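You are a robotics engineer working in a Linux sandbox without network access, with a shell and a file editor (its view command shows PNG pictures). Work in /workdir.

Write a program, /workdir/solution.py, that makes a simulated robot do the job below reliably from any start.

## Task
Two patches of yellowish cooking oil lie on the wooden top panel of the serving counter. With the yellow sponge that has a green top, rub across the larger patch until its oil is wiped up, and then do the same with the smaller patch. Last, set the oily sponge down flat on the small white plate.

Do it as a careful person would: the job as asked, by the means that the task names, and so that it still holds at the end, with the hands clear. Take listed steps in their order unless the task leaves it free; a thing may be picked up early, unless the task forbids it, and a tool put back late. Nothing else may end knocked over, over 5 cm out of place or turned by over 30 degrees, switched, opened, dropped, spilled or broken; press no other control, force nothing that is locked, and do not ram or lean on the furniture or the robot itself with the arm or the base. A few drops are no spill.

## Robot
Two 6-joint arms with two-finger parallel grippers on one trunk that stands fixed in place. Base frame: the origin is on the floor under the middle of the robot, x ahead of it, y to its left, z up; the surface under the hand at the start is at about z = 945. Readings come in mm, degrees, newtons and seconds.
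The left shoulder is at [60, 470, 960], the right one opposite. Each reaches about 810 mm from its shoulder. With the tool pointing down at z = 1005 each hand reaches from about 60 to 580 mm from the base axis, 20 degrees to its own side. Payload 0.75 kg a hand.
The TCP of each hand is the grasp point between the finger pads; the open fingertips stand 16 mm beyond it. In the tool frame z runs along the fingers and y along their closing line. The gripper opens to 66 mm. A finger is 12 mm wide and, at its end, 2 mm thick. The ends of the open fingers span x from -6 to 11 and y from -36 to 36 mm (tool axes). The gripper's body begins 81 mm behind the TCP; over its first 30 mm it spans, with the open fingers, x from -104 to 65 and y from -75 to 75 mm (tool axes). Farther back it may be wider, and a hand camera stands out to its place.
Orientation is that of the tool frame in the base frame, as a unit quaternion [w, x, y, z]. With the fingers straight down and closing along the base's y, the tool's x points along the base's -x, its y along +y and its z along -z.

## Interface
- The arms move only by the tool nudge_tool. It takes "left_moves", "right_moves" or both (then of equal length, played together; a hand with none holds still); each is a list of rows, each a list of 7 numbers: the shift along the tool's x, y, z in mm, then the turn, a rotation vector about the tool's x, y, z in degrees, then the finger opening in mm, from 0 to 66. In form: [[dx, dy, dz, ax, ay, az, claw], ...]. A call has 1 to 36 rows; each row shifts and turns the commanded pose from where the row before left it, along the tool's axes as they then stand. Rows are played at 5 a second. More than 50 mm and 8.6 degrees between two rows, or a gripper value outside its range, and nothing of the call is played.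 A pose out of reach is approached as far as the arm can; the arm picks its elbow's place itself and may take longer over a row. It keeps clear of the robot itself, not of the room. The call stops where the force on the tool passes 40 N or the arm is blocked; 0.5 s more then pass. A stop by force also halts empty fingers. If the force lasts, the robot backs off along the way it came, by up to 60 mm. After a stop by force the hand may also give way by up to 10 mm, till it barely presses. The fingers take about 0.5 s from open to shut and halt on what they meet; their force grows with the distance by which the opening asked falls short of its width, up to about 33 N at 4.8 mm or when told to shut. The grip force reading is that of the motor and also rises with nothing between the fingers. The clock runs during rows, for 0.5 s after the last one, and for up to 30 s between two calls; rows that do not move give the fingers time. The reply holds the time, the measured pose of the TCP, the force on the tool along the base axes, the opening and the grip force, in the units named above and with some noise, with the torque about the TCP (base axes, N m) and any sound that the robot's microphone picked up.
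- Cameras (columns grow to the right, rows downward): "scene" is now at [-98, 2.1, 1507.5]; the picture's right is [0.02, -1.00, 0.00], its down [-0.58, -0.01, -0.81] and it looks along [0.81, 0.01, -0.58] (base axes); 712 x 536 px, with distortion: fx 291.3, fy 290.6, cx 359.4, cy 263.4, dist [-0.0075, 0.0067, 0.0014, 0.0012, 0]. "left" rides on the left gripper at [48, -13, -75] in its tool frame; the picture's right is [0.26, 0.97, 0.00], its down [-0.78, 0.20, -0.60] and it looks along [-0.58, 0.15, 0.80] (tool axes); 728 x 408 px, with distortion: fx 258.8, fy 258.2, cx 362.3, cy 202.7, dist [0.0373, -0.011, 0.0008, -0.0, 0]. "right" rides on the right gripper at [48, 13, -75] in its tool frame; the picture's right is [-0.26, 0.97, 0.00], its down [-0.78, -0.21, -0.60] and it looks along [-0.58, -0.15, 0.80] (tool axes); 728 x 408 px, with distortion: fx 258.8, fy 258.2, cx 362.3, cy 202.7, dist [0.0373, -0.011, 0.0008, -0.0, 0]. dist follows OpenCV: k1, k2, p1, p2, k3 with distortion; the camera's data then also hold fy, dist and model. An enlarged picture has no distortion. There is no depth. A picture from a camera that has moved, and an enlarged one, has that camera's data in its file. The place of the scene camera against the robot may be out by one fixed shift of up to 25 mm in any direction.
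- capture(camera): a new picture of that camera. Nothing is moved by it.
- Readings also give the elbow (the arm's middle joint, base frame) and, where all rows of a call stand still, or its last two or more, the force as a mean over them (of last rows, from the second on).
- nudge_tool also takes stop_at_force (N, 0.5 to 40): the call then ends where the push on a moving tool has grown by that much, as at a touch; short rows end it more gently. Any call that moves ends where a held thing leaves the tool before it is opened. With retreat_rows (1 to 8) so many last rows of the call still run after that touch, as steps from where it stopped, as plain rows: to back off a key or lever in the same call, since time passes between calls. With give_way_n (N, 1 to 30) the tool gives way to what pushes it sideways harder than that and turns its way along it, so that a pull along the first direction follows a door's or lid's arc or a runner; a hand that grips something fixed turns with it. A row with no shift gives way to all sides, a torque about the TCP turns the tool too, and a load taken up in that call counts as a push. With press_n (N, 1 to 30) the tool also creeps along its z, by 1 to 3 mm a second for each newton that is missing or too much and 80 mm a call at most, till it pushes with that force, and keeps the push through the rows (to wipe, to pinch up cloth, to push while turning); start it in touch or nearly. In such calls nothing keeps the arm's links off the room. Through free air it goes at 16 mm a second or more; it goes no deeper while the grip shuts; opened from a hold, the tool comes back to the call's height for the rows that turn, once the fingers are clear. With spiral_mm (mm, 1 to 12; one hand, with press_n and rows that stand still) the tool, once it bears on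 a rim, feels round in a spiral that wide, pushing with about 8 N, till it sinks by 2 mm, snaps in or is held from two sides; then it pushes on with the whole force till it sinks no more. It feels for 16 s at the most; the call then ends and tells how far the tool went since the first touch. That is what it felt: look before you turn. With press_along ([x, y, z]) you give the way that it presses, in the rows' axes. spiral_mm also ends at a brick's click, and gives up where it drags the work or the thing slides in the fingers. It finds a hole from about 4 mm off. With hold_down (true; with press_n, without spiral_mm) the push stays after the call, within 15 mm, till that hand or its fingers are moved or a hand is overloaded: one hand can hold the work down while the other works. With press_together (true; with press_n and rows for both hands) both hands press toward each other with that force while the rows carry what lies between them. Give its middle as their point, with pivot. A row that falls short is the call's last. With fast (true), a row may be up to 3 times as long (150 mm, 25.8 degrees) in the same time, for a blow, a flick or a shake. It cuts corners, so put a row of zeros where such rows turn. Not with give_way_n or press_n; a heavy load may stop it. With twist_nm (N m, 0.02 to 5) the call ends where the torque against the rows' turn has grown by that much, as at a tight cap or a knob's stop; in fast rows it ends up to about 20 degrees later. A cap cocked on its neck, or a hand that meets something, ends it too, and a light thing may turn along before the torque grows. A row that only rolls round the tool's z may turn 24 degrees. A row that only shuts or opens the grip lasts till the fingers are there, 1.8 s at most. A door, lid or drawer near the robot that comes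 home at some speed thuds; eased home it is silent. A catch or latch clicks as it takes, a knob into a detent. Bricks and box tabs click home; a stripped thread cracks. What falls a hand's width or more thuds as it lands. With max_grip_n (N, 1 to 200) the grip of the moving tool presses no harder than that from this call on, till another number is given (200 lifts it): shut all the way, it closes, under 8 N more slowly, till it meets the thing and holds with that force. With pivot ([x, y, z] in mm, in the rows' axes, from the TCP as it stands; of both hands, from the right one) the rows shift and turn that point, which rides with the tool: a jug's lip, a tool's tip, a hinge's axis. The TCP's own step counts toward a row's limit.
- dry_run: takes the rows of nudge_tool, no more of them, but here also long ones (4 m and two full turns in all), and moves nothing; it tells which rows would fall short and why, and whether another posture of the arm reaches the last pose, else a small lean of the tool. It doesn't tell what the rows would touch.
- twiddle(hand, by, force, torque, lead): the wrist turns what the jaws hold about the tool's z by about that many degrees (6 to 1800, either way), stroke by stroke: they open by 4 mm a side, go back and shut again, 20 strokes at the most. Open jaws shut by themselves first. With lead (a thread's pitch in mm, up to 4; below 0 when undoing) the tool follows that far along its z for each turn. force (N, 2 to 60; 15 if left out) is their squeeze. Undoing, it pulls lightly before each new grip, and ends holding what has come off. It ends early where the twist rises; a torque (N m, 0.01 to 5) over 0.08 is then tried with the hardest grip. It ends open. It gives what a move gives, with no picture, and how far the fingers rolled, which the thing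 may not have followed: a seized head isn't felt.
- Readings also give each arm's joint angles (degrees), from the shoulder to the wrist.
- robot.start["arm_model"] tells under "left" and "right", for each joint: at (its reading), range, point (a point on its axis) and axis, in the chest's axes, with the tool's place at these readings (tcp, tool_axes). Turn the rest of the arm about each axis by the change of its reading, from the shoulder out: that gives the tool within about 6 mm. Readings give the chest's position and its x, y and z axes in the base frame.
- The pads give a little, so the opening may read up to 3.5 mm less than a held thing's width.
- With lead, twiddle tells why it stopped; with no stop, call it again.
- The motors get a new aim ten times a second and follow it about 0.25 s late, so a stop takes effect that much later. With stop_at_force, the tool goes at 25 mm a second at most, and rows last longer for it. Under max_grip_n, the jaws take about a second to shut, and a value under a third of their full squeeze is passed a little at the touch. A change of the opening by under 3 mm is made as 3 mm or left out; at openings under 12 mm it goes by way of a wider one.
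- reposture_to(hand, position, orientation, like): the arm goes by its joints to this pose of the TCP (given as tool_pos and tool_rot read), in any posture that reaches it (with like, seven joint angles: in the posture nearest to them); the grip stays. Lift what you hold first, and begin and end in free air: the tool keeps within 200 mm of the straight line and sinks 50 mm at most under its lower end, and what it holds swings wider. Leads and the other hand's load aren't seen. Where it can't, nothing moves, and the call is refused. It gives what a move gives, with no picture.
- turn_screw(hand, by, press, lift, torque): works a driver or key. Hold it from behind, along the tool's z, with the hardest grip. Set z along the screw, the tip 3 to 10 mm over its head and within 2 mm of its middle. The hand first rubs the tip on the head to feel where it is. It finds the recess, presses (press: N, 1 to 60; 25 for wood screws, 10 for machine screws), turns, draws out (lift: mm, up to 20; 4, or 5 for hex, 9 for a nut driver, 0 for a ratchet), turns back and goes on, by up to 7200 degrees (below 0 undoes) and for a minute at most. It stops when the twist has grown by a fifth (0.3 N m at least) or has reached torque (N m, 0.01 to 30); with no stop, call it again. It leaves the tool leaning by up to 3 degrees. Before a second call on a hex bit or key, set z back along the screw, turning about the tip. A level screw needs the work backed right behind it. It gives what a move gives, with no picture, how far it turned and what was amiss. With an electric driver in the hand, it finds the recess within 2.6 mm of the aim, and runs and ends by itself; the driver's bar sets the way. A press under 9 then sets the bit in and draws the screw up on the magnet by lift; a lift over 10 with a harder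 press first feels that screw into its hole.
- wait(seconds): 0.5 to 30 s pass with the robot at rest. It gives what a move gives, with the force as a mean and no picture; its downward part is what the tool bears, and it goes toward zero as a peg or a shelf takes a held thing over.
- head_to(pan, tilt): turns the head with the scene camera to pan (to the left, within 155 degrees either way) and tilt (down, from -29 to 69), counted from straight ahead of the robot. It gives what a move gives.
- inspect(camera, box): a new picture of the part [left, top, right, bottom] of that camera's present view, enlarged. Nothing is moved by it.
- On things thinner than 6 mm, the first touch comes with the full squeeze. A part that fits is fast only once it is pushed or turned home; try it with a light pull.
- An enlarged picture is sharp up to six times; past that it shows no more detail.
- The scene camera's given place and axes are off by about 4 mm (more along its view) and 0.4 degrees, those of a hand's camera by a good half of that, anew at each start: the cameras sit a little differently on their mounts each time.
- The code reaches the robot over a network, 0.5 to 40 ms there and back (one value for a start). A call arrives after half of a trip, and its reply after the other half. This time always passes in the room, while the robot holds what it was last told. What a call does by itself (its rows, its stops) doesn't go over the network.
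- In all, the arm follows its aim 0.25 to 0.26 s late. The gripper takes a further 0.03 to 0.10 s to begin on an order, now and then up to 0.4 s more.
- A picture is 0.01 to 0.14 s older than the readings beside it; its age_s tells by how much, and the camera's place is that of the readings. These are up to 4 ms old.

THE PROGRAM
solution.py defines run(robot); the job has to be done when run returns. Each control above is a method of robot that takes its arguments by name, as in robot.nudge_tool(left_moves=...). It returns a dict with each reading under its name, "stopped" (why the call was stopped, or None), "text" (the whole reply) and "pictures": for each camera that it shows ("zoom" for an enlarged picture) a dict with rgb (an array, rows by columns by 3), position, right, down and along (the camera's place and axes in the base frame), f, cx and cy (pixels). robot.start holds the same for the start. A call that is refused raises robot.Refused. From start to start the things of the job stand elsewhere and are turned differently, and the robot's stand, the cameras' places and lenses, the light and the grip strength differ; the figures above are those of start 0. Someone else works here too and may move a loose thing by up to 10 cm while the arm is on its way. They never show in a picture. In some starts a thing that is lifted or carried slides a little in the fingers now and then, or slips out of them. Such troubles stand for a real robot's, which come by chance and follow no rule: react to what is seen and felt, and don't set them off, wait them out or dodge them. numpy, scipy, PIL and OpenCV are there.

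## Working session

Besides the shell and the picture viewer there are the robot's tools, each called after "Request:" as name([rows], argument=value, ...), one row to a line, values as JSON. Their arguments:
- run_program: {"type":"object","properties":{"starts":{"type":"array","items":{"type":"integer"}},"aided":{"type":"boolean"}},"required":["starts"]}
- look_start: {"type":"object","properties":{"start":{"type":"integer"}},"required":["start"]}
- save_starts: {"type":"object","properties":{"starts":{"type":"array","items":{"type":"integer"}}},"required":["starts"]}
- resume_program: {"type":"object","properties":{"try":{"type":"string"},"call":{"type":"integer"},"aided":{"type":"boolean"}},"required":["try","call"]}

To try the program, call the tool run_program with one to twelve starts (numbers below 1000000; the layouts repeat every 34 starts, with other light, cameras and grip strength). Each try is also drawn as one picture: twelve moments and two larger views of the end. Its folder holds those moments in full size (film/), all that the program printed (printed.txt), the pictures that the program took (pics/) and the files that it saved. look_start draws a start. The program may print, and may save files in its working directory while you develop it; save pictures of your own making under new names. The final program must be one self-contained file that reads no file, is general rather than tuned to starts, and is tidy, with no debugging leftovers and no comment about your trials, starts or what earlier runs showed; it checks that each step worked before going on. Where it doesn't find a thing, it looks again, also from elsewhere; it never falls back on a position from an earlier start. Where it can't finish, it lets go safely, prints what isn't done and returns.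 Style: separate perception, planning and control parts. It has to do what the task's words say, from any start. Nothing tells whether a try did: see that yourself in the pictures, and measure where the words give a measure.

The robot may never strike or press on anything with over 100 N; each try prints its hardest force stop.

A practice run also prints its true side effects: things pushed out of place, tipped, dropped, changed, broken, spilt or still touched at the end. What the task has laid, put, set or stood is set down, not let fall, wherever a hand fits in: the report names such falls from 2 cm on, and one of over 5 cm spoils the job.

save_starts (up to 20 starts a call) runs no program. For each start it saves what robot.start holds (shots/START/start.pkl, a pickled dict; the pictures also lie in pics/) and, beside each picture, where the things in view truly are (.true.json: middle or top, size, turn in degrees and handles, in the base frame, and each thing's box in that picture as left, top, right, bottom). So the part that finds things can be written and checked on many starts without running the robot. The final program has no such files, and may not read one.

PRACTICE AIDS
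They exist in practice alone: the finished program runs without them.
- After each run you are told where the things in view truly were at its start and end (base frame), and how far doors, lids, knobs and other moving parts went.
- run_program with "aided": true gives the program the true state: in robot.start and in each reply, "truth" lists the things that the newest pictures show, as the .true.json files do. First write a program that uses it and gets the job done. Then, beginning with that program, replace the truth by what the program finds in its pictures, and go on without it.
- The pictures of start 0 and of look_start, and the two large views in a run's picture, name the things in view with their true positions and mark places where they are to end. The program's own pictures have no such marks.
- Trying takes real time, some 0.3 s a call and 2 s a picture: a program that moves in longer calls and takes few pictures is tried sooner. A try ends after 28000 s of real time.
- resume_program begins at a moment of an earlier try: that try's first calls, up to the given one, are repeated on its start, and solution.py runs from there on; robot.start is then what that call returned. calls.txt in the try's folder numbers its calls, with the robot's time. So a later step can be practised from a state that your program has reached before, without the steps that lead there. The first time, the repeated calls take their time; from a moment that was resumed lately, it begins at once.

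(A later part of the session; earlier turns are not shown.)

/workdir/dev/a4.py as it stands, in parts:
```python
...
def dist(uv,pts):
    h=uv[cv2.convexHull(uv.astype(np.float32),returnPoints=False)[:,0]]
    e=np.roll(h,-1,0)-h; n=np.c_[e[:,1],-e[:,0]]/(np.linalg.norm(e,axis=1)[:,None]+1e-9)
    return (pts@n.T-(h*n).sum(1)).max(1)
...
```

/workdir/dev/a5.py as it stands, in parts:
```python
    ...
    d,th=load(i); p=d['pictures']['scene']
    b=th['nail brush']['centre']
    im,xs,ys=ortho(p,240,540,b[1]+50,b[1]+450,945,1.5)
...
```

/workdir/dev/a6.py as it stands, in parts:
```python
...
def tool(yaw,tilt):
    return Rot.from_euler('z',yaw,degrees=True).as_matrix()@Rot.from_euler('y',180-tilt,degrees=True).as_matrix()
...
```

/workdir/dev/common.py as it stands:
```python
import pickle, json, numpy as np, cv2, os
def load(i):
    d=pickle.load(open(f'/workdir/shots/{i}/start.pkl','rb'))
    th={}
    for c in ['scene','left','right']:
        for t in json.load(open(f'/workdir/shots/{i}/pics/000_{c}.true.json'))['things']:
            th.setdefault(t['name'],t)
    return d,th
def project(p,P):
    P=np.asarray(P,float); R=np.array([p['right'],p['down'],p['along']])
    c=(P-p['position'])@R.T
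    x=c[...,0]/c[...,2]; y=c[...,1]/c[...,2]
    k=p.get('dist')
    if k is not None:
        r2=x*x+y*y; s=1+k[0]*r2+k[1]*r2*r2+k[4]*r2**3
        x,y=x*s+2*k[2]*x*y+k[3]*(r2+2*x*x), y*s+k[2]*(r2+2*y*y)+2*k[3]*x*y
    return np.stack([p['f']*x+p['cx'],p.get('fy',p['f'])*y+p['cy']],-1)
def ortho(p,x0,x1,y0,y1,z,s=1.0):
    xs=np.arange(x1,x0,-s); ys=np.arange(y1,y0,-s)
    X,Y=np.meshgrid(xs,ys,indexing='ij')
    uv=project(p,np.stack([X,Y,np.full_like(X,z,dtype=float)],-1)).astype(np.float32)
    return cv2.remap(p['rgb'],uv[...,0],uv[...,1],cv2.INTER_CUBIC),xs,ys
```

View /workdir/dev/v.png

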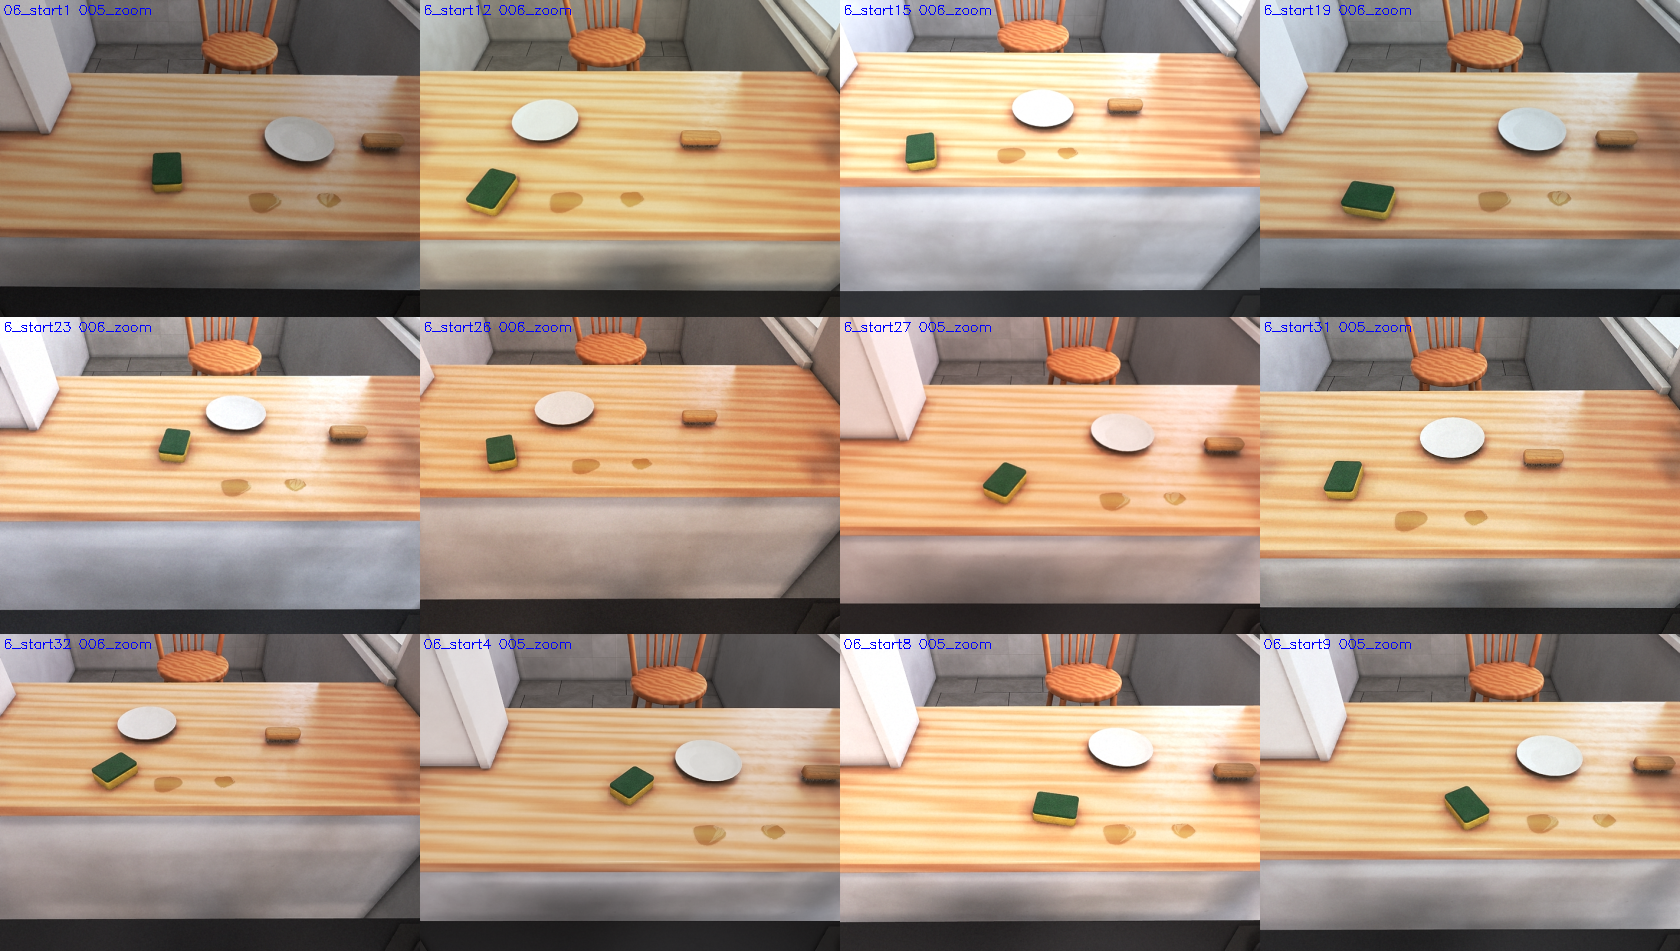

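```bash
cd /workdir; mkdir -p parts; cat > parts/1_geometry.py <<'E'
"""Wipe two patches of oil off the counter with the sponge, then lay the sponge on the plate.

The head camera maps the counter. A hand camera guides the jaws round the sponge and
tells how the map is shifted against that arm. Lengths are in mm, angles in degrees,
forces in newtons.
"""
from dataclasses import dataclass

import cv2
import numpy as np
from scipy import ndimage
from scipy.optimize import least_squares
from scipy.spatial.transform import Rotation

COUNTER_Z = 945.0
SPONGE_LENGTH, SPONGE_WIDTH, SPONGE_HEIGHT = 90.0, 60.0, 32.0
PLATE_RADIUS, PLATE_RIM, PLATE_FLOOR = 84.5, 20.0, 6.0
HANDS = ("left", "right")
UP = np.array([0.0, 0.0, 1.0])


# ---------------------------------------------------------------------------------------
# Geometry
# ---------------------------------------------------------------------------------------

def turn(vector):
    """The rotation matrix of a rotation vector."""
    return Rotation.from_rotvec(vector, degrees=True).as_matrix()


def bearing(vector):
    """The direction of vectors, as seen from above."""
    return np.degrees(np.arctan2(vector[..., 1], vector[..., 0]))


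def direction(heading):
    """Level unit vectors along the given headings."""
    angle = np.radians(heading)
    return np.stack([np.cos(angle), np.sin(angle), np.zeros_like(angle)], -1)


def wrapped(angle, period=360.0):
    return (angle + period / 2) % period - period / 2


@dataclass
class Pose:
    position: np.ndarray
    axes: np.ndarray

    @staticmethod
    def level(position, heading):
        return Pose(np.asarray(position, float), turn(heading * UP))

    @property
    def heading(self):
        return bearing(self.axes[:, 1]) - 90.0

    def __matmul__(self, other):
        return Pose(self.apply(other.position), self.axes @ other.axes)

    def inverse(self):
        return Pose(-self.axes.T @ self.position, self.axes.T)

    def apply(self, points):
        return np.asarray(points) @ self.axes.T + self.position

    def shifted(self, shift):
        return Pose(self.position + shift, self.axes)

    def swung(self, angle, pivot):
        """This pose, turned about the vertical through the pivot."""
        spin = turn(angle * UP)
        return Pose(pivot + spin @ (self.position - pivot), spin @ self.axes)

    def turn_to(self, other):
        """The rotation vector, in this pose's axes, that leads to the other pose's axes."""
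        return Rotation.from_matrix(self.axes.T @ other.axes).as_rotvec(degrees=True)


class View:
    """A picture with the model of the camera that took it."""

    def __init__(self, picture):
        self.rgb = np.asarray(picture["rgb"])
        left, _, right = np.linalg.svd([picture[k] for k in ("right", "down", "along")])
        self.pose = Pose(np.asarray(picture["position"], float), (left @ right).T)
        self.focal = np.array([picture["f"], picture.get("fy", picture["f"])])
        self.centre = np.array([picture["cx"], picture["cy"]])
        self.dist = np.asarray(picture.get("dist", np.zeros(5)), float)
        self.size = np.array(self.rgb.shape[1::-1])

    def project(self, points):
        local = self.pose.inverse().apply(points)
        x, y = (local[..., k] / np.maximum(local[..., 2], 1.0) for k in (0, 1))
        k1, k2, p1, p2 = self.dist[:4]
        r2 = np.minimum(x * x + y * y, 4.0)
        radial = 1 + k1 * r2 + k2 * r2 * r2
        bent = np.stack([x * radial + 2 * p1 * x * y + p2 * (r2 + 2 * x * x),
                         y * radial + p1 * (r2 + 2 * y * y) + 2 * p2 * x * y], -1)
        return bent * self.focal + self.centre

    def on_level(self, pixels, z):
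        """Where the rays through the pixels meet the level plane at height z."""
        bent = (np.asarray(pixels, float).reshape(-1, 1, 2) - self.centre) / self.focal
        plain = cv2.undistortPoints(bent, np.eye(3), self.dist).reshape(-1, 2)
        rays = np.c_[plain, np.ones(len(plain))] @ self.pose.axes.T
        depth = (z - self.pose.position[2]) / np.minimum(rays[:, 2:], -1e-3)
        return self.pose.position + rays * depth

    def pixels_per_mm(self, point):
        return self.focal[0] / np.linalg.norm(point - self.pose.position)


@dataclass
class Area:
    """A level rectangle."""
    low: np.ndarray
    high: np.ndarray
    z: float

    @staticmethod
    def around(point, half_sizes):
        return Area(point[:2] - half_sizes, point[:2] + half_sizes, point[2])

    @property
    def corners(self):
        return np.array([[x, y, self.z] for x in (self.low[0], self.high[0])
                         for y in (self.low[1], self.high[1])])


E
cat > parts/2_perception.py <<'E'
# ---------------------------------------------------------------------------------------
# Perception
# ---------------------------------------------------------------------------------------

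def disc(radius):
    return cv2.getStructuringElement(cv2.MORPH_ELLIPSE, (2 * max(1, round(radius)) + 1,) * 2)


class TopView:
    """A picture resampled onto a level area; rows run along x and columns along y."""

    def __init__(self, view, area, cell):
        self.cell = cell
        x, y = np.meshgrid(*(np.arange(area.low[k], area.high[k], cell) for k in (0, 1)),
                           indexing="ij")
        self.points = np.stack([x, y, np.full_like(x, area.z)], -1)
        pixels = view.project(self.points).astype(np.float32)
        blur = max(0.6, 0.5 * cell * view.pixels_per_mm(area.corners.mean(0)))
        smooth = cv2.GaussianBlur(view.rgb.astype(np.float32), (0, 0), blur)
        rgb = cv2.remap(smooth, pixels[..., 0], pixels[..., 1], cv2.INTER_LINEAR)
        self.log = np.log(rgb + 4.0)
        red, green, blue = np.moveaxis(self.log, -1, 0)
        self.warmth = red - blue
        seen = np.all((pixels >= 1) & (pixels <= view.size - 2), -1)
        self.bright = seen & (red > np.percentile(red, 80) - 0.7)
        self.green = seen & (green > red + 0.1) & (green > blue + 0.05)
        usual = np.percentile(self.warmth[self.bright], 75) if self.bright.any() else 0.0
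        self.wood = self.bright & (self.warmth > max(0.15, 0.42 * usual))

    def grown(self, mask, mm):
        return cv2.dilate(mask.astype(np.uint8), disc(mm / self.cell)) > 0

    def shrunk(self, mask, mm):
        return cv2.erode(mask.astype(np.uint8), disc(mm / self.cell)) > 0

    def near(self, centre, mm):
        return np.linalg.norm(self.points[..., :2] - centre[:2], axis=-1) < mm

    def tint(self, usable):
        """Each cell's log colour less that of the usable wood beside it along the grain."""
        tint = np.zeros_like(self.log)
        window = 2 * round(90.0 / self.cell) + 1
        columns = np.arange(usable.shape[1])
        for row in np.flatnonzero(usable.sum(1) > window / 4):
            known = columns[usable[row]]
            for channel in range(3):
                line = self.log[row, :, channel]
                wood = ndimage.median_filter(line[known], min(window, len(known)), mode="reflect")
                tint[row, :, channel] = line - np.interp(columns, known, wood)
        return tint


def pad_points():
    """Points on the sponge's green pad. The sponge's frame lies mid-underside, x lengthwise."""
    corner, arc = 7.0, direction(np.linspace(0.0, 90.0, 6))
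    centre = np.array([SPONGE_LENGTH / 2 - corner, SPONGE_WIDTH / 2 - corner, SPONGE_HEIGHT])
    return np.vstack([(centre + (corner - inset) * arc - depth * UP) * [sx, sy, 1]
                      for depth, inset in ((6.0, 0.0), (1.0, 0.0), (0.0, 1.0))
                      for sx in (-1, 1) for sy in (-1, 1)])


PAD = pad_points()


def green_outline(view):
    """Pixels on the edge of the largest green region, except where something dark hides it."""
    red, green, blue = cv2.split(cv2.GaussianBlur(view.rgb.astype(np.float32), (0, 0), 0.8))
    greenish = (green - red > 0.05 * green + 2) & (green > blue)
    greenish = cv2.morphologyEx(greenish.astype(np.uint8), cv2.MORPH_OPEN, disc(1))
    labels, _ = ndimage.label(greenish)
    votes = np.bincount(labels[(green > 1.3 * red + 4) & (green > 1.1 * blue + 2)], minlength=2)
    votes[0] = 0
    if votes.max() < 60:
        return np.empty((0, 2))
    pad = labels == votes.argmax()
    contours, _ = cv2.findContours(pad.astype(np.uint8), cv2.RETR_EXTERNAL, cv2.CHAIN_APPROX_NONE)
    edge = max(contours, key=len)[:, 0].astype(float)
    outward = (np.roll(edge, -3, 0) - np.roll(edge, 3, 0))[:, ::-1] * [-1, 1]
    outward /= np.linalg.norm(outward, axis=1, keepdims=True) + 1e-9
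    beside = np.round(edge + 4 * outward).astype(int)
    inside = np.all((beside >= 0) & (beside < view.size), 1)
    column, row = np.clip(beside, 0, view.size - 1).T
    edge = (edge + 0.5 * outward)[inside & (red[row, column] > 1.5 * np.median(red[pad]) + 25)]
    return edge[::max(1, len(edge) // 150)]


def outline_misfit(view, sponge, outline):
    """How far, in mm, each outline pixel lies outside the pad of a sponge at that pose."""
    pixels = view.project(sponge.apply(PAD))
    hull = pixels[cv2.convexHull(pixels.astype(np.float32), returnPoints=False)[:, 0]]
    normals = (np.roll(hull, -1, 0) - hull)[:, ::-1] * [1, -1]
    normals /= np.linalg.norm(normals, axis=1, keepdims=True) + 1e-9
    beyond = (outline @ normals.T - np.sum(hull * normals, 1)).max(1)
    return beyond / view.pixels_per_mm(sponge.position)


def fit_sponge(view, outline, guess, tilt_slack, height_slack):
    """The sponge's pose that explains the outline, or None if none near the guess does."""
    if len(outline) < 30:
        return None
    slack = np.array([60.0, 60.0, height_slack, tilt_slack, tilt_slack, 60.0])

    def pose(change):
        return Pose(guess.position + change[:3], turn(change[3:]) @ guess.axes)

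    def errors(change):
        return np.r_[outline_misfit(view, pose(change), outline) / 0.4, change / slack]

    fitted = pose(least_squares(errors, np.zeros(6), loss="soft_l1", max_nfev=60).x)
    misfit = np.abs(outline_misfit(view, fitted, outline))
    return fitted if np.percentile(misfit, 85) < 1.3 else None


def spot_sponge(view, z):
    """A rough pose of the sponge on the level z from its green top, or None."""
    outline = green_outline(view)
    if len(outline) < 30:
        return None
    top = view.on_level(outline, z + SPONGE_HEIGHT - 2.0)[:, :2]
    centre, (side, other_side), heading = cv2.minAreaRect(top.astype(np.float32))
    if not 40.0 < max(side, other_side) < 160.0:
        return None
    return Pose.level([*centre, z], heading + 90.0 * (other_side > side))


def sponge_has_moved(view, sponge):
    """Whether the part of the sponge that shows has left the given pose."""
    outline = green_outline(view)
    return len(outline) >= 30 and np.percentile(
        np.abs(outline_misfit(view, sponge, outline)), 70) > 2.5


def find_plate(view, area):
    """The middle of the plate's foot, from its white rim against the wood, or None."""
    top = TopView(view, Area(area.low, area.high, area.z + PLATE_RIM), 2.0)
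    usable = (top.bright & ~top.green).astype(np.float32)
    warmth = np.minimum(top.warmth, 0.9)

    def ring_mean(inner, outer):
        steps = np.arange(-round(outer / top.cell), round(outer / top.cell) + 1) * top.cell
        radius = np.hypot(steps[:, None], steps)
        ring = ((radius > inner) & (radius < outer)).astype(np.float32)
        total, count = (cv2.filter2D(layer, -1, ring, borderType=cv2.BORDER_CONSTANT)
                        for layer in (warmth * usable, usable))
        return np.where(count > 0.3 * ring.sum(), total / np.maximum(count, 1.0), np.nan)

    contrast = np.nan_to_num(ring_mean(PLATE_RADIUS + 3, PLATE_RADIUS + 25)
                             - ring_mean(PLATE_RADIUS - 20, PLATE_RADIUS - 3))
    for _ in range(3):
        guess = top.points[np.unravel_index(contrast.argmax(), contrast.shape)]
        centre = fit_rim(top, guess)
        if centre is not None:
            return np.r_[centre, area.z]
        contrast[top.near(guess, PLATE_RADIUS)] = 0.0
    return None


def fit_rim(top, guess):
    """The centre of a plate-sized pale circle near the guess, or None."""
    radii = np.arange(PLATE_RADIUS - 18, PLATE_RADIUS + 18, 1.0)
    spokes = guess + direction(np.arange(0.0, 360.0, 4.0))[:, None] * radii[:, None]
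    cells = np.moveaxis((spokes - top.points[0, 0])[..., :2] / top.cell, -1, 0)
    blue, warmth, bright = (ndimage.map_coordinates(layer.astype(float), cells, order=1)
                            for layer in (top.log[..., 2], top.warmth, top.bright))
    rise = warmth[:, 6:] - warmth[:, :-6]
    fall = blue[:, :-6] - blue[:, 6:]
    strength = np.where((bright[:, :-6] > 0.9) & (rise > 0.05), rise + 0.3 * fall, 0.0)
    edges = spokes[np.arange(len(spokes)), strength.argmax(1) + 3, :2][strength.max(1) > 0.12]
    if len(edges) < 0.4 * len(spokes):
        return None
    fit = least_squares(lambda c: np.linalg.norm(edges - c[:2], axis=1) - c[2],
                        [*guess[:2], PLATE_RADIUS], loss="cauchy")
    round_enough = np.sum(np.abs(fit.fun) < 2.0) > 0.4 * len(spokes)
    return fit.x[:2] if round_enough and abs(fit.x[2] - PLATE_RADIUS) < 7.0 else None


@dataclass
class Patch:
    points: np.ndarray
    area: float

    @property
    def centre(self):
        return (self.points.min(0) + self.points.max(0)) / 2

    @property
    def radius(self):
        return np.linalg.norm(self.points - self.centre, axis=1).max()


def oil_cues(top, usable):
    """Oil takes more blue out of the wood than grain or shade do: (darkening, yellowing)."""
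    red, green, blue = np.moveaxis(top.tint(usable), -1, 0)
    return -blue, 2 * green - red - blue


def find_oil(view, area):
    """The patches of oil in the area, the largest first."""
    top = TopView(view, area, 2.0)
    usable = top.shrunk(top.wood, 4.0) & ~top.grown(top.green, 36.0)
    darker, _ = oil_cues(top, usable)
    darker, yellower = oil_cues(top, usable & ~top.grown(darker > 0.2, 4.0))
    oily = usable & (darker > 0.1) & (yellower > 0.035)
    oily = top.grown(top.shrunk(top.shrunk(top.grown(oily, 4.0), 4.0), 6.0), 6.0)
    labels, count = ndimage.label(ndimage.binary_fill_holes(oily))
    patches = []
    for mask in (labels == k for k in range(1, count + 1)):
        patch = Patch(top.points[mask], mask.sum() * top.cell ** 2)
        compact = patch.area > max(400.0, 1.1 * patch.radius ** 2) and patch.radius < 80.0
        lies_flat = top.wood[top.grown(mask, 14.0)].mean() > 0.97
        if compact and lies_flat and np.percentile(darker[mask], 75) > 0.18:
            patches.append(patch)
    return sorted(patches, key=lambda patch: -patch.area)


def find_free_counter(view, area, sponge):
    """Points of the counter and, for each, the distance to the nearest edge or other thing."""
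    top = TopView(view, area, 4.0)
    darker, _ = oil_cues(top, top.wood)
    free = top.wood & (darker < 0.4)
    if sponge is not None:
        free |= top.near(sponge.position, 62.0) | top.grown(top.green, 16.0)
    clearance = ndimage.distance_transform_edt(np.pad(free, 1))[1:-1, 1:-1] * top.cell
    return top.points[::2, ::2].reshape(-1, 3), clearance[::2, ::2].ravel()


FINGERTIPS = np.array([[8.2, -33.0, 16.0], [8.2, 33.0, 16.0]])


def find_fingertip(view, tool, tip):
    """The pixel of an open finger's outermost corner, or None if it doesn't stand out."""
    expected, ahead = view.project(tool.apply([tip, tip + [1.0, -0.6 * np.sign(tip[1]), 0.6]]))
    half, scale = 26, 4
    corner = np.round(expected).astype(int) - half
    window = view.rgb[corner[1]:corner[1] + 2 * half, corner[0]:corner[0] + 2 * half, 0]
    window = cv2.resize(window.astype(np.float32), None, fx=scale, fy=scale,
                        interpolation=cv2.INTER_CUBIC)
    dark, light = np.percentile(window, [3, 70])
    if light < dark + 50:
        return None
    labels, _ = ndimage.label(window < (dark + light) / 2)
    finger = np.argwhere(labels == 1 + np.bincount(labels.ravel())[1:].argmax())[:, ::-1]
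    outward = finger @ (ahead - expected) / np.linalg.norm(ahead - expected)
    return corner + (finger[outward > outward.max() - 2].mean(0) + 0.5) / scale - 0.5


def camera_on_tool(view, tool):
    """Where the hand camera truly sits on the tool, from the open fingertips, or None."""
    pixels = [find_fingertip(view, tool, tip) for tip in FINGERTIPS]
    if any(pixel is None for pixel in pixels):
        return None
    fit = least_squares(lambda shift: np.ravel(
        view.project(tool.apply(FINGERTIPS - shift)) - pixels), np.zeros(3))
    if np.abs(fit.fun).max() > 1.5 or np.linalg.norm(fit.x) > 12.0:
        return None
    return (tool.inverse() @ view.pose).shifted(fit.x)


E
cat parts/1_geometry.py parts/2_perception.py > dev/per.py
cat > dev/t1.py <<'E'
from per import *
from common import load
import json,glob,time
def pic(path):
    p=json.load(open(path[:-4]+'.json')); p['rgb']=cv2.imread(path)[...,::-1].copy(); return View(p)
if __name__=='__main__':
  np.set_printoptions(precision=1,suppress=True,linewidth=200)
  A=Area(np.array([180.,-520]),np.array([880.,420]),945.)
  items=[(int(f.split('start')[1].split('/')[0]),pic(f)) for f in sorted(glob.glob('../runs/006_start*/pics/*zoom.png'))]
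  items+=[(i,View(load(i)[0]['pictures']['scene'])) for i in range(40)]
  for i,v in items:
    d,th=load(i); t=time.time()
    s=spot_sponge(v,945.); s2=s and fit_sponge(v,green_outline(v),s,.3,20.)
    z=s2.position[2] if s2 else 945.
    A.z=z
    pl=find_plate(v,A); oil=find_oil(v,A)
    es=s2.position-[*th['sponge']['centre'][:2],945] if s2 else None
    ep=None if pl is None else pl-[*th['small tea plate']['centre'][:2],945]
    mounts=[]
    for h in HANDS:
        q=d[h+'_tool_rot']; tool=Pose(np.array(d[h+'_tool_pos']),Rotation.from_quat([*q[1:],q[0]]).as_matrix())
        mounts.append(camera_on_tool(View(d['pictures'][h]),tool) is not None)
    print(i,'sp',es,'pl-sp',None if ep is None or es is None else (ep-es)[:2],[(*p.centre[:2].round().astype(int).tolist(),int(p.area)) for p in oil],'' if all(mounts) else mounts)
E
cd dev; python3 t1.py
```

```text
1 sp [-13.9 -10.5  10.2] pl-sp [-6.7 11.3] [(310, -145, 2240), (314, -282, 900)] 
12 sp [-17.4 -10.9  14. ] pl-sp [-3.4  1.8] [(306, 101, 2068), (311, -34, 1320)] 
15 sp [-25.7 -10.7   9.8] pl-sp [-5.8 12.7] [(449, 55, 1448)] 
19 sp [-14.9   1.3  15.9] pl-sp [-7.7 12.5] [(307, -82, 2320), (314, -216, 1312)] [False, True]
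23 sp [-24.7  -4.7   8.3] pl-sp [-2.2  4.5] [(403, -94, 2260)] 
26 sp [ 7.9 12.5  1. ] pl-sp [1.1 3.4] [(705, -245, 2996), (481, 72, 2064), (487, -64, 1328)] 
27 sp [  9.2  10.6 -15.4] pl-sp [-2.4  1.7] [(381, -181, 2264), (385, -320, 1228)] 
31 sp [-18.5 -21.8   8.5] pl-sp [-2.2  7.1] [(309, 92, 2096), (313, -43, 1316)] 
32 sp [-3.6  5.6  8.1] pl-sp [-1.4  2.1] [(471, 65, 1984), (475, -71, 1324)] 
4 sp [ -7.2 -11.3   2.8] pl-sp [-2.6  4.6] [(319, -200, 2376), (324, -336, 1324)] 
8 sp [-8.  13.   7.4] pl-sp [-2.5  5.4] [(318, -176, 1920), (322, -312, 1124)] 
9 sp [-25.5  -2.    5.9] pl-sp [-3.7  6.3] [(348, -189, 2172), (565, -494, 1348), (353, -325, 1200)] 
0 sp [-6.3  0.5  5.3] pl-sp [0.2 4.2] [(316, 11, 2552), (327, -126, 1356)] 
1 sp [ -5.8 -11.1   4.2] pl-sp [-5.6  6.6] [(315, -147, 3160), (319, -284, 840)] 
2 sp [ 23.8  11.6 -22.7] pl-sp [ 5.1 -0.2] [(402, -32, 2436), (405, -174, 1424)] 
3 sp [-10.8   0.9   8.2] pl-sp [-7.1  6.4] [(308, -88, 3068)] 
4 sp [  0.5 -12.   -3.2] pl-sp [-2.7  2.7] [(322, -203, 3060), (329, -340, 1492), (544, -123, 872)] 
5 sp [ 4.3 10.  -3.2] pl-sp [ 1.6 -1.5] [(374, 67, 3212), (380, -72, 1560)] 
6 sp [-16.2  -7.1  -4.3] pl-sp [-7.3  2.2] [(307, -96, 2420), (310, -232, 1228)] 
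7 sp [ 19.3   0.3 -19.2] pl-sp [ 0.4 -1.1] [(389, -45, 3156), (396, -186, 1492)] 
8 sp [-6.9  9.3  6.9] pl-sp [-4.2  6. ] [] 
9 sp [-25.9  -1.7   7. ] pl-sp [-5.8  7.9] [(346, -189, 3124), (565, -495, 816)] 
10 sp [-10.2   2.5  -1.7] pl-sp [ 1.3 -3.1] [(312, -191, 2572), (316, -332, 1364)] 
11 sp [-15.8   3.2  -5. ] pl-sp [-5.2  0.1] [(404, -88, 2952), (411, -224, 1380)] 
12 sp [ 0.1  1.1 -5.8] pl-sp [ 5.  -0.6] [(323, 105, 1756), (327, -34, 1292)] 
13 sp [-6.1 -9.1  5.1] pl-sp [4.1 2.3] [(371, -199, 2524), (375, -337, 1408)] 
14 sp [ 3.6 -2.5  3.9] pl-sp [-0.9  2.5] [(325, -92, 3348), (617, -507, 580)] 
15 sp [-22.3 -10.3   9.4] pl-sp [-5.  12.1] [] 
16 sp [ 3.  -4.2  1.1] pl-sp [0.9 5.5] [(425, -93, 2964)] 
17 sp [ 8.   8.2 -9.1] pl-sp [ 0.2 -0.3] [(329, 15, 2996), (335, -124, 1552), (527, -328, 496)] [False, True]
18 sp [  1.6 -11.3 -10.6] pl-sp [-0.8  0.9] [(374, -203, 2960), (379, -344, 1432), (496, -149, 1344)] 
19 sp [-3.9  6.5  2.4] pl-sp [-2.9  4. ] [(317, -83, 2496), (325, -222, 1380)] [False, True]
20 sp [ 21.7  -0.4 -14. ] pl-sp [ 6.1 -0.6] [(395, -145, 2244), (399, -286, 1264)] 
21 sp [5.3 1.3 1.9] pl-sp [-0.6  3. ] [(329, 11, 2356), (335, -126, 1384)] 
22 sp [-17.1  -2.    9.5] pl-sp [-1.6  3. ] [(304, 9, 3288)] [False, True]
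23 sp [-14.6  -3.9   1.3] pl-sp [-1.6  2.7] [(409, -94, 3080)] 
24 sp [ -7.    1.4 -12.9] pl-sp [ 1.4 -2.7] [(314, 7, 3072)] 
25 sp [-7.   5.2 -0.5] pl-sp [-0.5  1. ] [(315, -136, 3168), (397, 208, 1132)] 
26 sp [ 45.   30.1 -32.1] pl-sp None [(513, 77, 3256)] 
27 sp [ 28.2  12.9 -31. ] pl-sp [ 3.2 -7.2] [(398, -186, 2500), (401, -329, 1216)] 
28 sp [-14.2   1.9  -3.4] pl-sp [-0.5 -0.8] [(308, 9, 3156), (314, -129, 1620)] [False, True]
29 sp [-20.4 -12.7  15.7] pl-sp [-4.6 -0.2] [(351, -150, 3264), (357, -287, 1384)] 
30 sp [-23.8  12.7   2.4] pl-sp [-4.4  2.7] [(302, -79, 2892), (305, -215, 1432)] 
31 sp [ -4.2 -14.3  -3.4] pl-sp [1.1 0.3] [(318, 95, 2928), (325, -44, 1540)] 
32 sp None pl-sp None [(476, 66, 2696)] 
33 sp [-22.   -4.2   8.2] pl-sp [-7.2  6.9] [(349, -92, 2312), (353, -228, 1200)] 
34 sp [-13.   -8.7   8.9] pl-sp [-3.3  6. ] [(312, 3, 2364), (317, -133, 1348)] [False, True]
35 sp [-20.1   9.5  10.8] pl-sp [-3.4 11.7] [(305, -126, 2828)] 
36 sp [  5.   10.8 -15.5] pl-sp [ 3.5 -0.2] [(380, -33, 2592), (385, -175, 1388)] 
37 sp [ 5.6 -1.  10.1] pl-sp [-5.6  5.7] [(328, -89, 2288), (333, -225, 1332)] 
38 sp [  6.4  15.7 -24.7] pl-sp [ 0.7 -3.5] [(326, -181, 2672), (329, -323, 1368)] 
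39 sp [ 2.   7.4 -2. ] pl-sp [-0.6 -0.3] [(372, 65, 3264), (378, -72, 1640)] 
```

```bash
cd /workdir/dev; cat > t2.py <<'E'
from t1 import *
def show(a,lo,hi): return np.repeat((np.clip((a-lo)/(hi-lo),0,1)*255).astype(np.uint8)[...,None],3,2)
tiles=[]
for i in (15,23,26,9,1,8):
    v=pic(glob.glob(f'../runs/006_start{i}/pics/*zoom.png')[0]); d,th=load(i); b=th['nail brush']['centre']
    A=Area(np.array([b[0]-280.,b[1]-100]),np.array([b[0]+120.,b[1]+480]),945.)
    top=TopView(v,A,2.0)
    usable = top.shrunk(top.wood, 4.0) & ~top.grown(top.green, 36.0)
    darker, _ = oil_cues(top, usable)
    darker, yellower = oil_cues(top, usable & ~top.grown(darker > 0.2, 4.0))
    im=np.clip(np.exp(top.log)-4,0,255).astype(np.uint8); im[~usable]//=2
    tiles.append(np.hstack([a[::-1,::-1] for a in (im,show(darker,-.1,.6),show(yellower,-.1,.3))]))
M=np.vstack([np.hstack(tiles[j:j+2]) for j in range(0,6,2)])
cv2.imwrite('v.png',M[...,::-1])
E
python3 t2.py
```

```text
(no output)
```

View /workdir/dev/v.png

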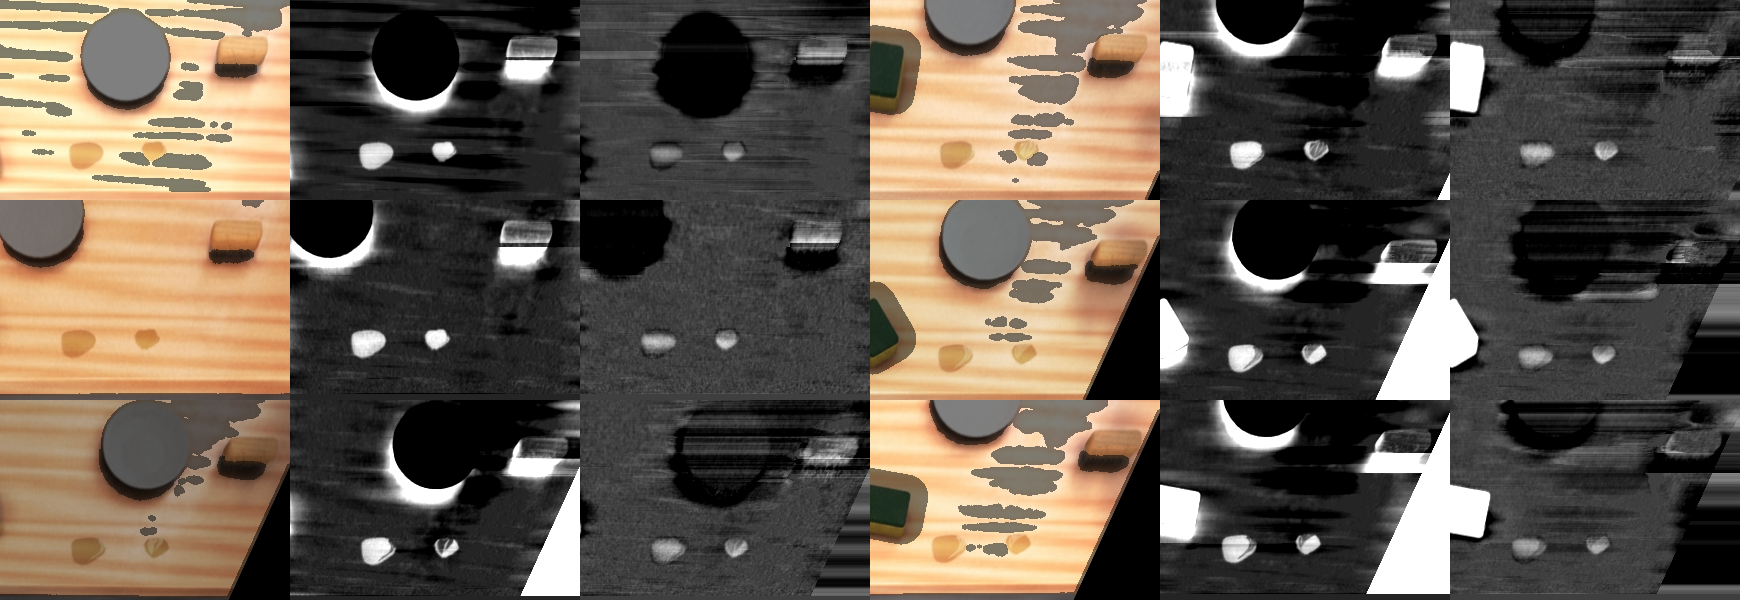

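```bash
cd /workdir; python3 - <<'E'
import re
s=open('parts/2_perception.py').read()
s=s.replace('''        seen = np.all((pixels >= 1) & (pixels <= view.size - 2), -1)
        self.bright = seen & (red > np.percentile(red, 80) - 0.7)
        self.green = seen & (green > red + 0.1) & (green > blue + 0.05)
        usual = np.percentile(self.warmth[self.bright], 75) if self.bright.any() else 0.0
        self.wood = self.bright & (self.warmth > max(0.15, 0.42 * usual))
''','''        self.seen = np.all((pixels >= 1) & (pixels <= view.size - 2), -1)
        self.bright = self.seen & (red > np.percentile(red, 80) - 0.7)
        self.green = self.seen & (green > red + 0.1) & (green > blue + 0.05)
''')
s=s.replace('''    def near(self, centre, mm):''','''    def opened(self, mask, mm):
        return self.grown(self.shrunk(mask, mm), mm)

    def closed(self, mask, mm):
        return self.shrunk(self.grown(mask, mm), mm)

    def near(self, centre, mm):''')
a=s.index('def oil_cues'); b=s.index('FINGERTIPS =')
s=s[:a]+'''def oil_cues(top, usable):
    """How much darker in blue, how much yellower and how much more shaded each cell is.

    Oil takes blue out of the wood's colour, whereas shade dims red as well.
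    """
    usable = usable & ~top.grown(top.tint(usable)[..., 2] < -0.2, 4.0)
    red, green, blue = np.moveaxis(top.tint(usable), -1, 0)
    return -blue, 2 * green - red - blue, -red


def find_oil(view, area):
    """The patches of oil in the area, the largest first."""
    top = TopView(view, area, 2.0)
    by_sponge = top.grown(top.opened(top.green, 4.0), 38.0)
    usable = top.shrunk(top.bright, 4.0) & ~by_sponge
    darker, yellower, shade = oil_cues(top, usable)
    stained = usable & (darker > 0.15)
    cores = top.opened(top.closed(stained & (yellower > 0.0), 4.0), 6.0)
    labels, count = ndimage.label(ndimage.binary_fill_holes(cores))
    patches = []
    for core in (labels == k for k in range(1, count + 1)):
        mask = core | (stained & top.grown(core, 6.0))
        patch = Patch(top.points[mask], mask.sum() * top.cell ** 2)
        border = top.grown(mask, 20.0) & ~mask & top.seen & ~by_sponge
        compact = patch.area > max(400.0, 1.1 * patch.radius ** 2) and patch.radius < 80.0
        yellow = yellower[core].mean() > 0.04 and np.percentile(darker[core], 75) > 0.22
        casts_shade = np.mean(shade[border] > 0.25) > 0.04 or np.mean(darker[border] > 0.15) > 0.25
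        if compact and yellow and not casts_shade:
            patches.append(patch)
    return sorted(patches, key=lambda patch: -patch.area)


def find_free_counter(view, area, sponge):
    """Points of the counter and, for each, the distance to the nearest edge or other thing."""
    top = TopView(view, area, 4.0)
    grey, wood = np.percentile(top.warmth[top.bright], [3, 80])
    free = top.bright & ~top.opened(top.warmth < grey + 0.3 * (wood - grey), 12.0)
    free &= top.tint(free)[..., 0] > -0.3
    if sponge is not None:
        free |= top.near(sponge.position, 62.0) | top.grown(top.green, 16.0)
    clearance = ndimage.distance_transform_edt(np.pad(free, 1))[1:-1, 1:-1] * top.cell
    return top.points[::2, ::2].reshape(-1, 3), clearance[::2, ::2].ravel()


'''+s[b:]
open('parts/2_perception.py','w').write(s)
E
cat parts/1_geometry.py parts/2_perception.py > dev/per.py; cd dev; python3 t1.py | sed 's/sp \[.*\] pl-sp//' | paste - - | cut -c1-200
cat > t3.py <<'E'
from t1 import *
def show(a,lo,hi): return np.repeat((np.clip((a-lo)/(hi-lo),0,1)*255).astype(np.uint8)[...,None],3,2)
tiles=[]
for f in ('005_start0/pics/039','005_start0/pics/057','005_start0/pics/074','004_start0/pics/032'):
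    v=pic(f'../runs/{f}_zoom.png')
    top=TopView(v,Area(np.array([245.,-200]),np.array([400.,100]),945.),1.5)
    d,y,s=oil_cues(top,top.shrunk(top.bright,4))
    im=np.clip(np.exp(top.log)-4,0,255).astype(np.uint8)
    tiles.append(np.hstack([a[::-1,::-1] for a in (im,show(d,-.05,.2),show(y,-.05,.1),show(s,-.05,.2))]))
cv2.imwrite('v.png',cv2.resize(np.vstack(tiles)[...,::-1],None,fx=1.5,fy=1.5))
E
python3 t3.py
```

```text
1  [-6.7 11.3] [(309, -145, 2884), (313, -280, 964)] 	12  [-3.4  1.8] [(305, 101, 2872), (312, -34, 1536), (524, -241, 532)] 
15  [-5.8 12.7] [(450, 55, 2568), (455, -78, 1464)] 	19  [-7.7 12.5] [(305, -82, 2936), (313, -217, 1380)] [False, True]
23  [-2.2  4.5] [(401, -93, 3004), (409, -230, 1428)] 	26  [1.1 3.4] [(480, 72, 3116), (488, -66, 1576)] 
27  [-2.4  1.7] [(380, -181, 3068), (387, -320, 1384)] 	31  [-2.2  7.1] [(307, 91, 2916), (314, -43, 1496), (527, -250, 532)] 
32  [-1.4  2.1] [(469, 65, 2964), (477, -72, 1556)] 	4  [-2.6  4.6] [(317, -200, 2988), (325, -336, 1436)] 
8  [-2.5  5.4] [(316, -177, 2828), (324, -313, 1412)] 	9  [-3.7  6.3] [(347, -190, 2984), (355, -326, 1416)] 
0  [0.2 4.2] [(316, 12, 3088), (325, -126, 1556)] 	1  [-5.6  6.6] [(315, -147, 3040), (709, 347, 1984), (319, -286, 628)] 
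2  [ 5.1 -0.2] [(397, -35, 3332), (406, -175, 1656)] 	3  [-7.1  6.4] [(310, -85, 3244), (317, -224, 1472)] 
4  [-2.7  2.7] [(322, -203, 3096), (329, -342, 1444)] 	5  [ 1.6 -1.5] [(374, 67, 3240), (382, -71, 1684)] 
6  [-7.3  2.2] [(305, -96, 3056), (313, -233, 1404)] 	7  [ 0.4 -1.1] [(389, -45, 3380), (398, -185, 1608)] 
8  [-4.2  6. ] [(316, -180, 3076), (324, -317, 1404)] 	9  [-5.8  7.9] [(346, -189, 3048), (751, 298, 1436), (354, -325, 1408)] 
10  [ 1.3 -3.1] [(310, -191, 3188), (317, -332, 1456)] 	11  [-5.2  0.1] [(404, -88, 3172), (412, -226, 1444)] 
12  [ 5.  -0.6] [(320, 107, 3228), (328, -33, 1652)] 	13  [4.1 2.3] [(368, -199, 3124), (375, -338, 1456)] 
14  [-0.9  2.5] [(326, -92, 3212), (333, -230, 1448), (616, -502, 656)] 	15  [-5.  12.1] [(453, 55, 2788)] 
16  [0.9 5.5] [(425, -92, 2980), (435, -231, 1316)] 	17  [ 0.2 -0.3] [(329, 15, 3248), (337, -124, 1600)] [False, True]
18  [-0.8  0.9] [(374, -204, 3172), (787, 297, 1384), (381, -344, 1352), (587, -170, 560)] 	19  [-2.9  4. ] [(316, -84, 3124), (324, -222, 1440)] [False, True]
20  [ 6.1 -0.6] [(393, -144, 3368), (400, -288, 1132)] 	21  [-0.6  3. ] [(327, 12, 3124), (336, -126, 1568)] 
22  [-1.6  3. ] [(304, 10, 3200), (312, -127, 1584), (318, 406, 476)] [False, True]	23  [-1.6  2.7] [(408, -96, 3116), (416, -234, 1332)] 
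24  [ 1.4 -2.7] [(313, 7, 3320), (322, -135, 1644), (531, 25, 652)] 	25  [-0.5  1. ] [(314, -136, 3212), (322, -275, 1440), (395, 201, 772)] 
26  None [(515, 77, 3336)] 	27  [ 3.2 -7.2] [(397, -186, 3284), (404, -329, 1468)] 
28  [-0.5 -0.8] [(307, 10, 3180), (316, -130, 1600)] [False, True]	29  [-4.6 -0.2] [(352, -151, 3336), (670, 341, 1452), (759, 335, 1280), (357, -287, 1224), (533, -137, 440)] 
30  [-4.4  2.7] [(298, -78, 3908), (305, -215, 1468)] 	31  [1.1 0.3] [(317, 94, 3156), (326, -43, 1628)] 
32 sp None pl-sp None [(477, 67, 3068)] 	33  [-7.2  6.9] [(348, -92, 3020), (355, -229, 1344)] 
34  [-3.3  6. ] [(309, 3, 3052), (318, -134, 1496)] [False, True]	35  [-3.4 11.7] [(305, -126, 3024), (312, -260, 1404)] 
36  [ 3.5 -0.2] [(377, -33, 3252), (386, -174, 1628)] 	37  [-5.6  5.7] [(327, -89, 3084), (334, -224, 1492)] 
38  [ 0.7 -3.5] [(323, -181, 3336), (331, -324, 1352)] 	39  [-0.6 -0.3] [(372, 66, 3220), (380, -73, 1696), (589, 126, 1068)] 
```

View /workdir/dev/v.png

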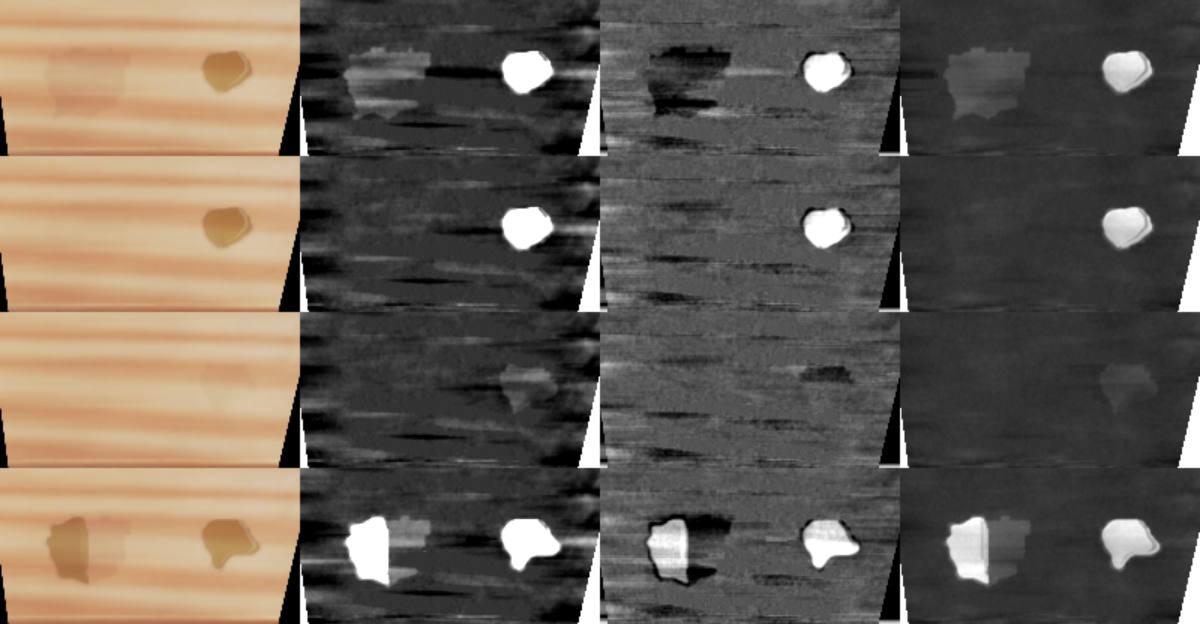

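```bash
cd /workdir/dev; cat > t4.py <<'E'
from t1 import *
import pickle
lay=pickle.load(open('layouts.pkl','rb'))
A=Area(np.array([180.,-520]),np.array([880.,420]),945.)
items=[(int(f.split('start')[1].split('/')[0]),pic(f)) for f in sorted(glob.glob('../runs/006_start*/pics/*zoom.png'))]
items+=[(i,View(load(i)[0]['pictures']['scene'])) for i in range(40)]
T=[];F=[]
for i,view in items:
    top = TopView(view, A, 2.0)
    by_sponge = top.grown(top.opened(top.green, 4.0), 38.0)
    usable = top.shrunk(top.bright, 4.0) & ~by_sponge
    darker, yellower, shade = oil_cues(top, usable)
    stained = usable & (darker > 0.15)
    cores = top.opened(top.closed(stained & (yellower > 0.0), 4.0), 6.0)
    labels, count = ndimage.label(ndimage.binary_fill_holes(cores))
    for core in (labels == k for k in range(1, count + 1)):
        mask = core | (stained & top.grown(core, 6.0))
        patch = Patch(top.points[mask], mask.sum() * top.cell ** 2)
        border = top.grown(mask, 20.0) & ~mask & top.seen & ~by_sponge
        rim=top.grown(mask,8.)&~top.grown(mask,2.)
        if patch.area<400: continue
        L=lay[i%34]; true=min(np.linalg.norm(patch.centre[:2]-L[k][:2]) for k in('big','small'))<25
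        row=[i,*patch.centre[:2],patch.area,patch.area/patch.radius**2,yellower[core].mean(),np.percentile(darker[core],75),np.median(shade[core]),np.mean(shade[border]>.25),np.mean(darker[border]>.15),np.median(darker[rim]),np.median(top.warmth[core])-np.percentile(top.warmth[top.bright],70)]
        (T if true else F).append(row)
np.set_printoptions(precision=2,suppress=True,linewidth=200)
T=np.array(T);F=np.array(F)
print('i x y area compact yellow darker shade bshade bdark rim warm'); print(np.percentile(T,[0,3,50,97,100],axis=0)); print(len(F))
G=F[(F[:,4]>1.0)&(F[:,5]>.03)&(F[:,8]<.1)&(F[:,9]<.35)]; print(G)
E
python3 t4.py
```

```text
i x y area compact yellow darker shade bshade bdark rim warm
[[   0.    300.   -341.    524.      1.22    0.05    0.33    0.      0.      0.     -0.06    0.05]
 [   1.    304.   -338.   1068.      1.83    0.08    0.35    0.06    0.      0.     -0.04    0.08]
 [  19.    334.   -129.   2672.      2.25    0.12    0.54    0.11    0.      0.      0.      0.26]
 [  37.    485.     92.   3312.      2.39    0.22    0.6     0.19    0.      0.05    0.02    0.38]
 [  39.    490.    106.   3960.      2.47    0.24    0.63    0.26    0.38    0.49    0.19    0.44]]
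205
[[  12.    645.     88.    780.      1.08    0.03    0.42    0.02    0.      0.03    0.06    0.04]
 [  23.    634.   -457.    420.      1.29    0.07    0.19    0.06    0.      0.13    0.09    0.18]
 [  23.    708.   -235.   1948.      1.08    0.05    0.33    0.02    0.01    0.12    0.08   -0.1 ]
 [  26.    707.    250.    588.      2.01    0.03    0.38    0.04    0.03    0.31    0.15   -0.07]
 [   9.    660.   -331.    400.      1.53    0.04    0.23    0.01    0.      0.01    0.09   -0.16]
 [   1.    397.    159.    716.      1.1     0.05    0.17    0.01    0.      0.      0.11    0.18]
 [   1.    734.    348.    824.      1.65    0.03    0.31    0.04    0.      0.19    0.1     0.05]
 [   4.    691.    295.    764.      1.73    0.03    0.36    0.06    0.06    0.29    0.11    0.07]
 [   4.    734.    290.   1268.      1.29    0.03    0.38    0.06    0.03    0.2     0.09    0.07]
 [   8.    625.   -336.    436.      2.13    0.03    0.23    0.      0.      0.23    0.12   -0.07]
 [   8.    633.   -137.    556.      2.03    0.03    0.36    0.      0.02    0.18    0.08    0.16]
 [   9.    759.    304.   1388.      1.34    0.05    0.41    0.05    0.      0.23    0.09    0.14]
 [  10.    529.   -364.    604.      1.98    0.04    0.25    0.02    0.01    0.11    0.08   -0.11]
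 [  12.    599.     79.    444.      1.78    0.04    0.36    0.02    0.03    0.2     0.09    0.01]
 [  13.    701.   -268.    744.      1.03    0.04    0.24    0.01    0.      0.      0.09   -0.12]
 [  14.    699.    402.    496.      1.32    0.03    0.32    0.05    0.      0.08    0.06    0.06]
 [  16.    532.   -173.    460.      1.51    0.04    0.26    0.05    0.01    0.13    0.1     0.13]
 [  16.    615.    -88.    576.      1.53    0.03    0.38    0.04    0.04    0.18    0.09    0.04]
 [  18.    576.   -168.    536.      1.49    0.04    0.35    0.05    0.02    0.13    0.08    0.05]
 [  18.    666.    296.    592.      2.28    0.04    0.28    0.03    0.      0.27    0.11    0.15]
 [  18.    733.    297.    912.      1.89    0.04    0.38    0.05    0.      0.3     0.1     0.09]
 [  18.    770.    292.   1336.      1.37    0.05    0.42    0.05    0.      0.19    0.09    0.09]
 [  22.    558.     11.    676.      1.51    0.05    0.43    0.03    0.02    0.28    0.08    0.07]
 [  23.    724.    -23.    404.      2.39    0.03    0.33    0.02    0.01    0.14    0.08    0.12]
 [  24.    520.     24.    608.      1.35    0.1     0.26    0.02    0.      0.08    0.06   -0.06]
 [  25.    395.    201.    768.      1.26    0.06    0.22    0.01    0.      0.03    0.1     0.16]
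 [  29.    552.   -140.    468.      1.72    0.05    0.41    0.05    0.01    0.13    0.08    0.09]
 [  29.    575.     46.    480.      1.64    0.05    0.4     0.07    0.03    0.26    0.08    0.01]
 [  29.    692.    351.   1480.      1.2     0.04    0.44    0.07    0.01    0.23    0.09    0.09]
 [  29.    765.    345.   2336.      1.06    0.05    0.42    0.05    0.      0.11    0.08    0.11]
 [  30.    430.    -59.    668.      1.18    0.05    0.26    0.01    0.03    0.32    0.07    0.1 ]
 [  31.    591.    -94.    556.      1.82    0.04    0.38    0.04    0.01    0.16    0.07   -0.03]
 [  38.    305.   -175.   3044.      2.3     0.13    0.55    0.13    0.      0.      0.01    0.31]
 [  38.    312.   -312.   1244.      1.94    0.12    0.49    0.11    0.      0.01   -0.01    0.2 ]
 [  39.    587.    124.   1068.      1.43    0.04    0.41    0.06    0.03    0.14    0.08    0.02]]
```

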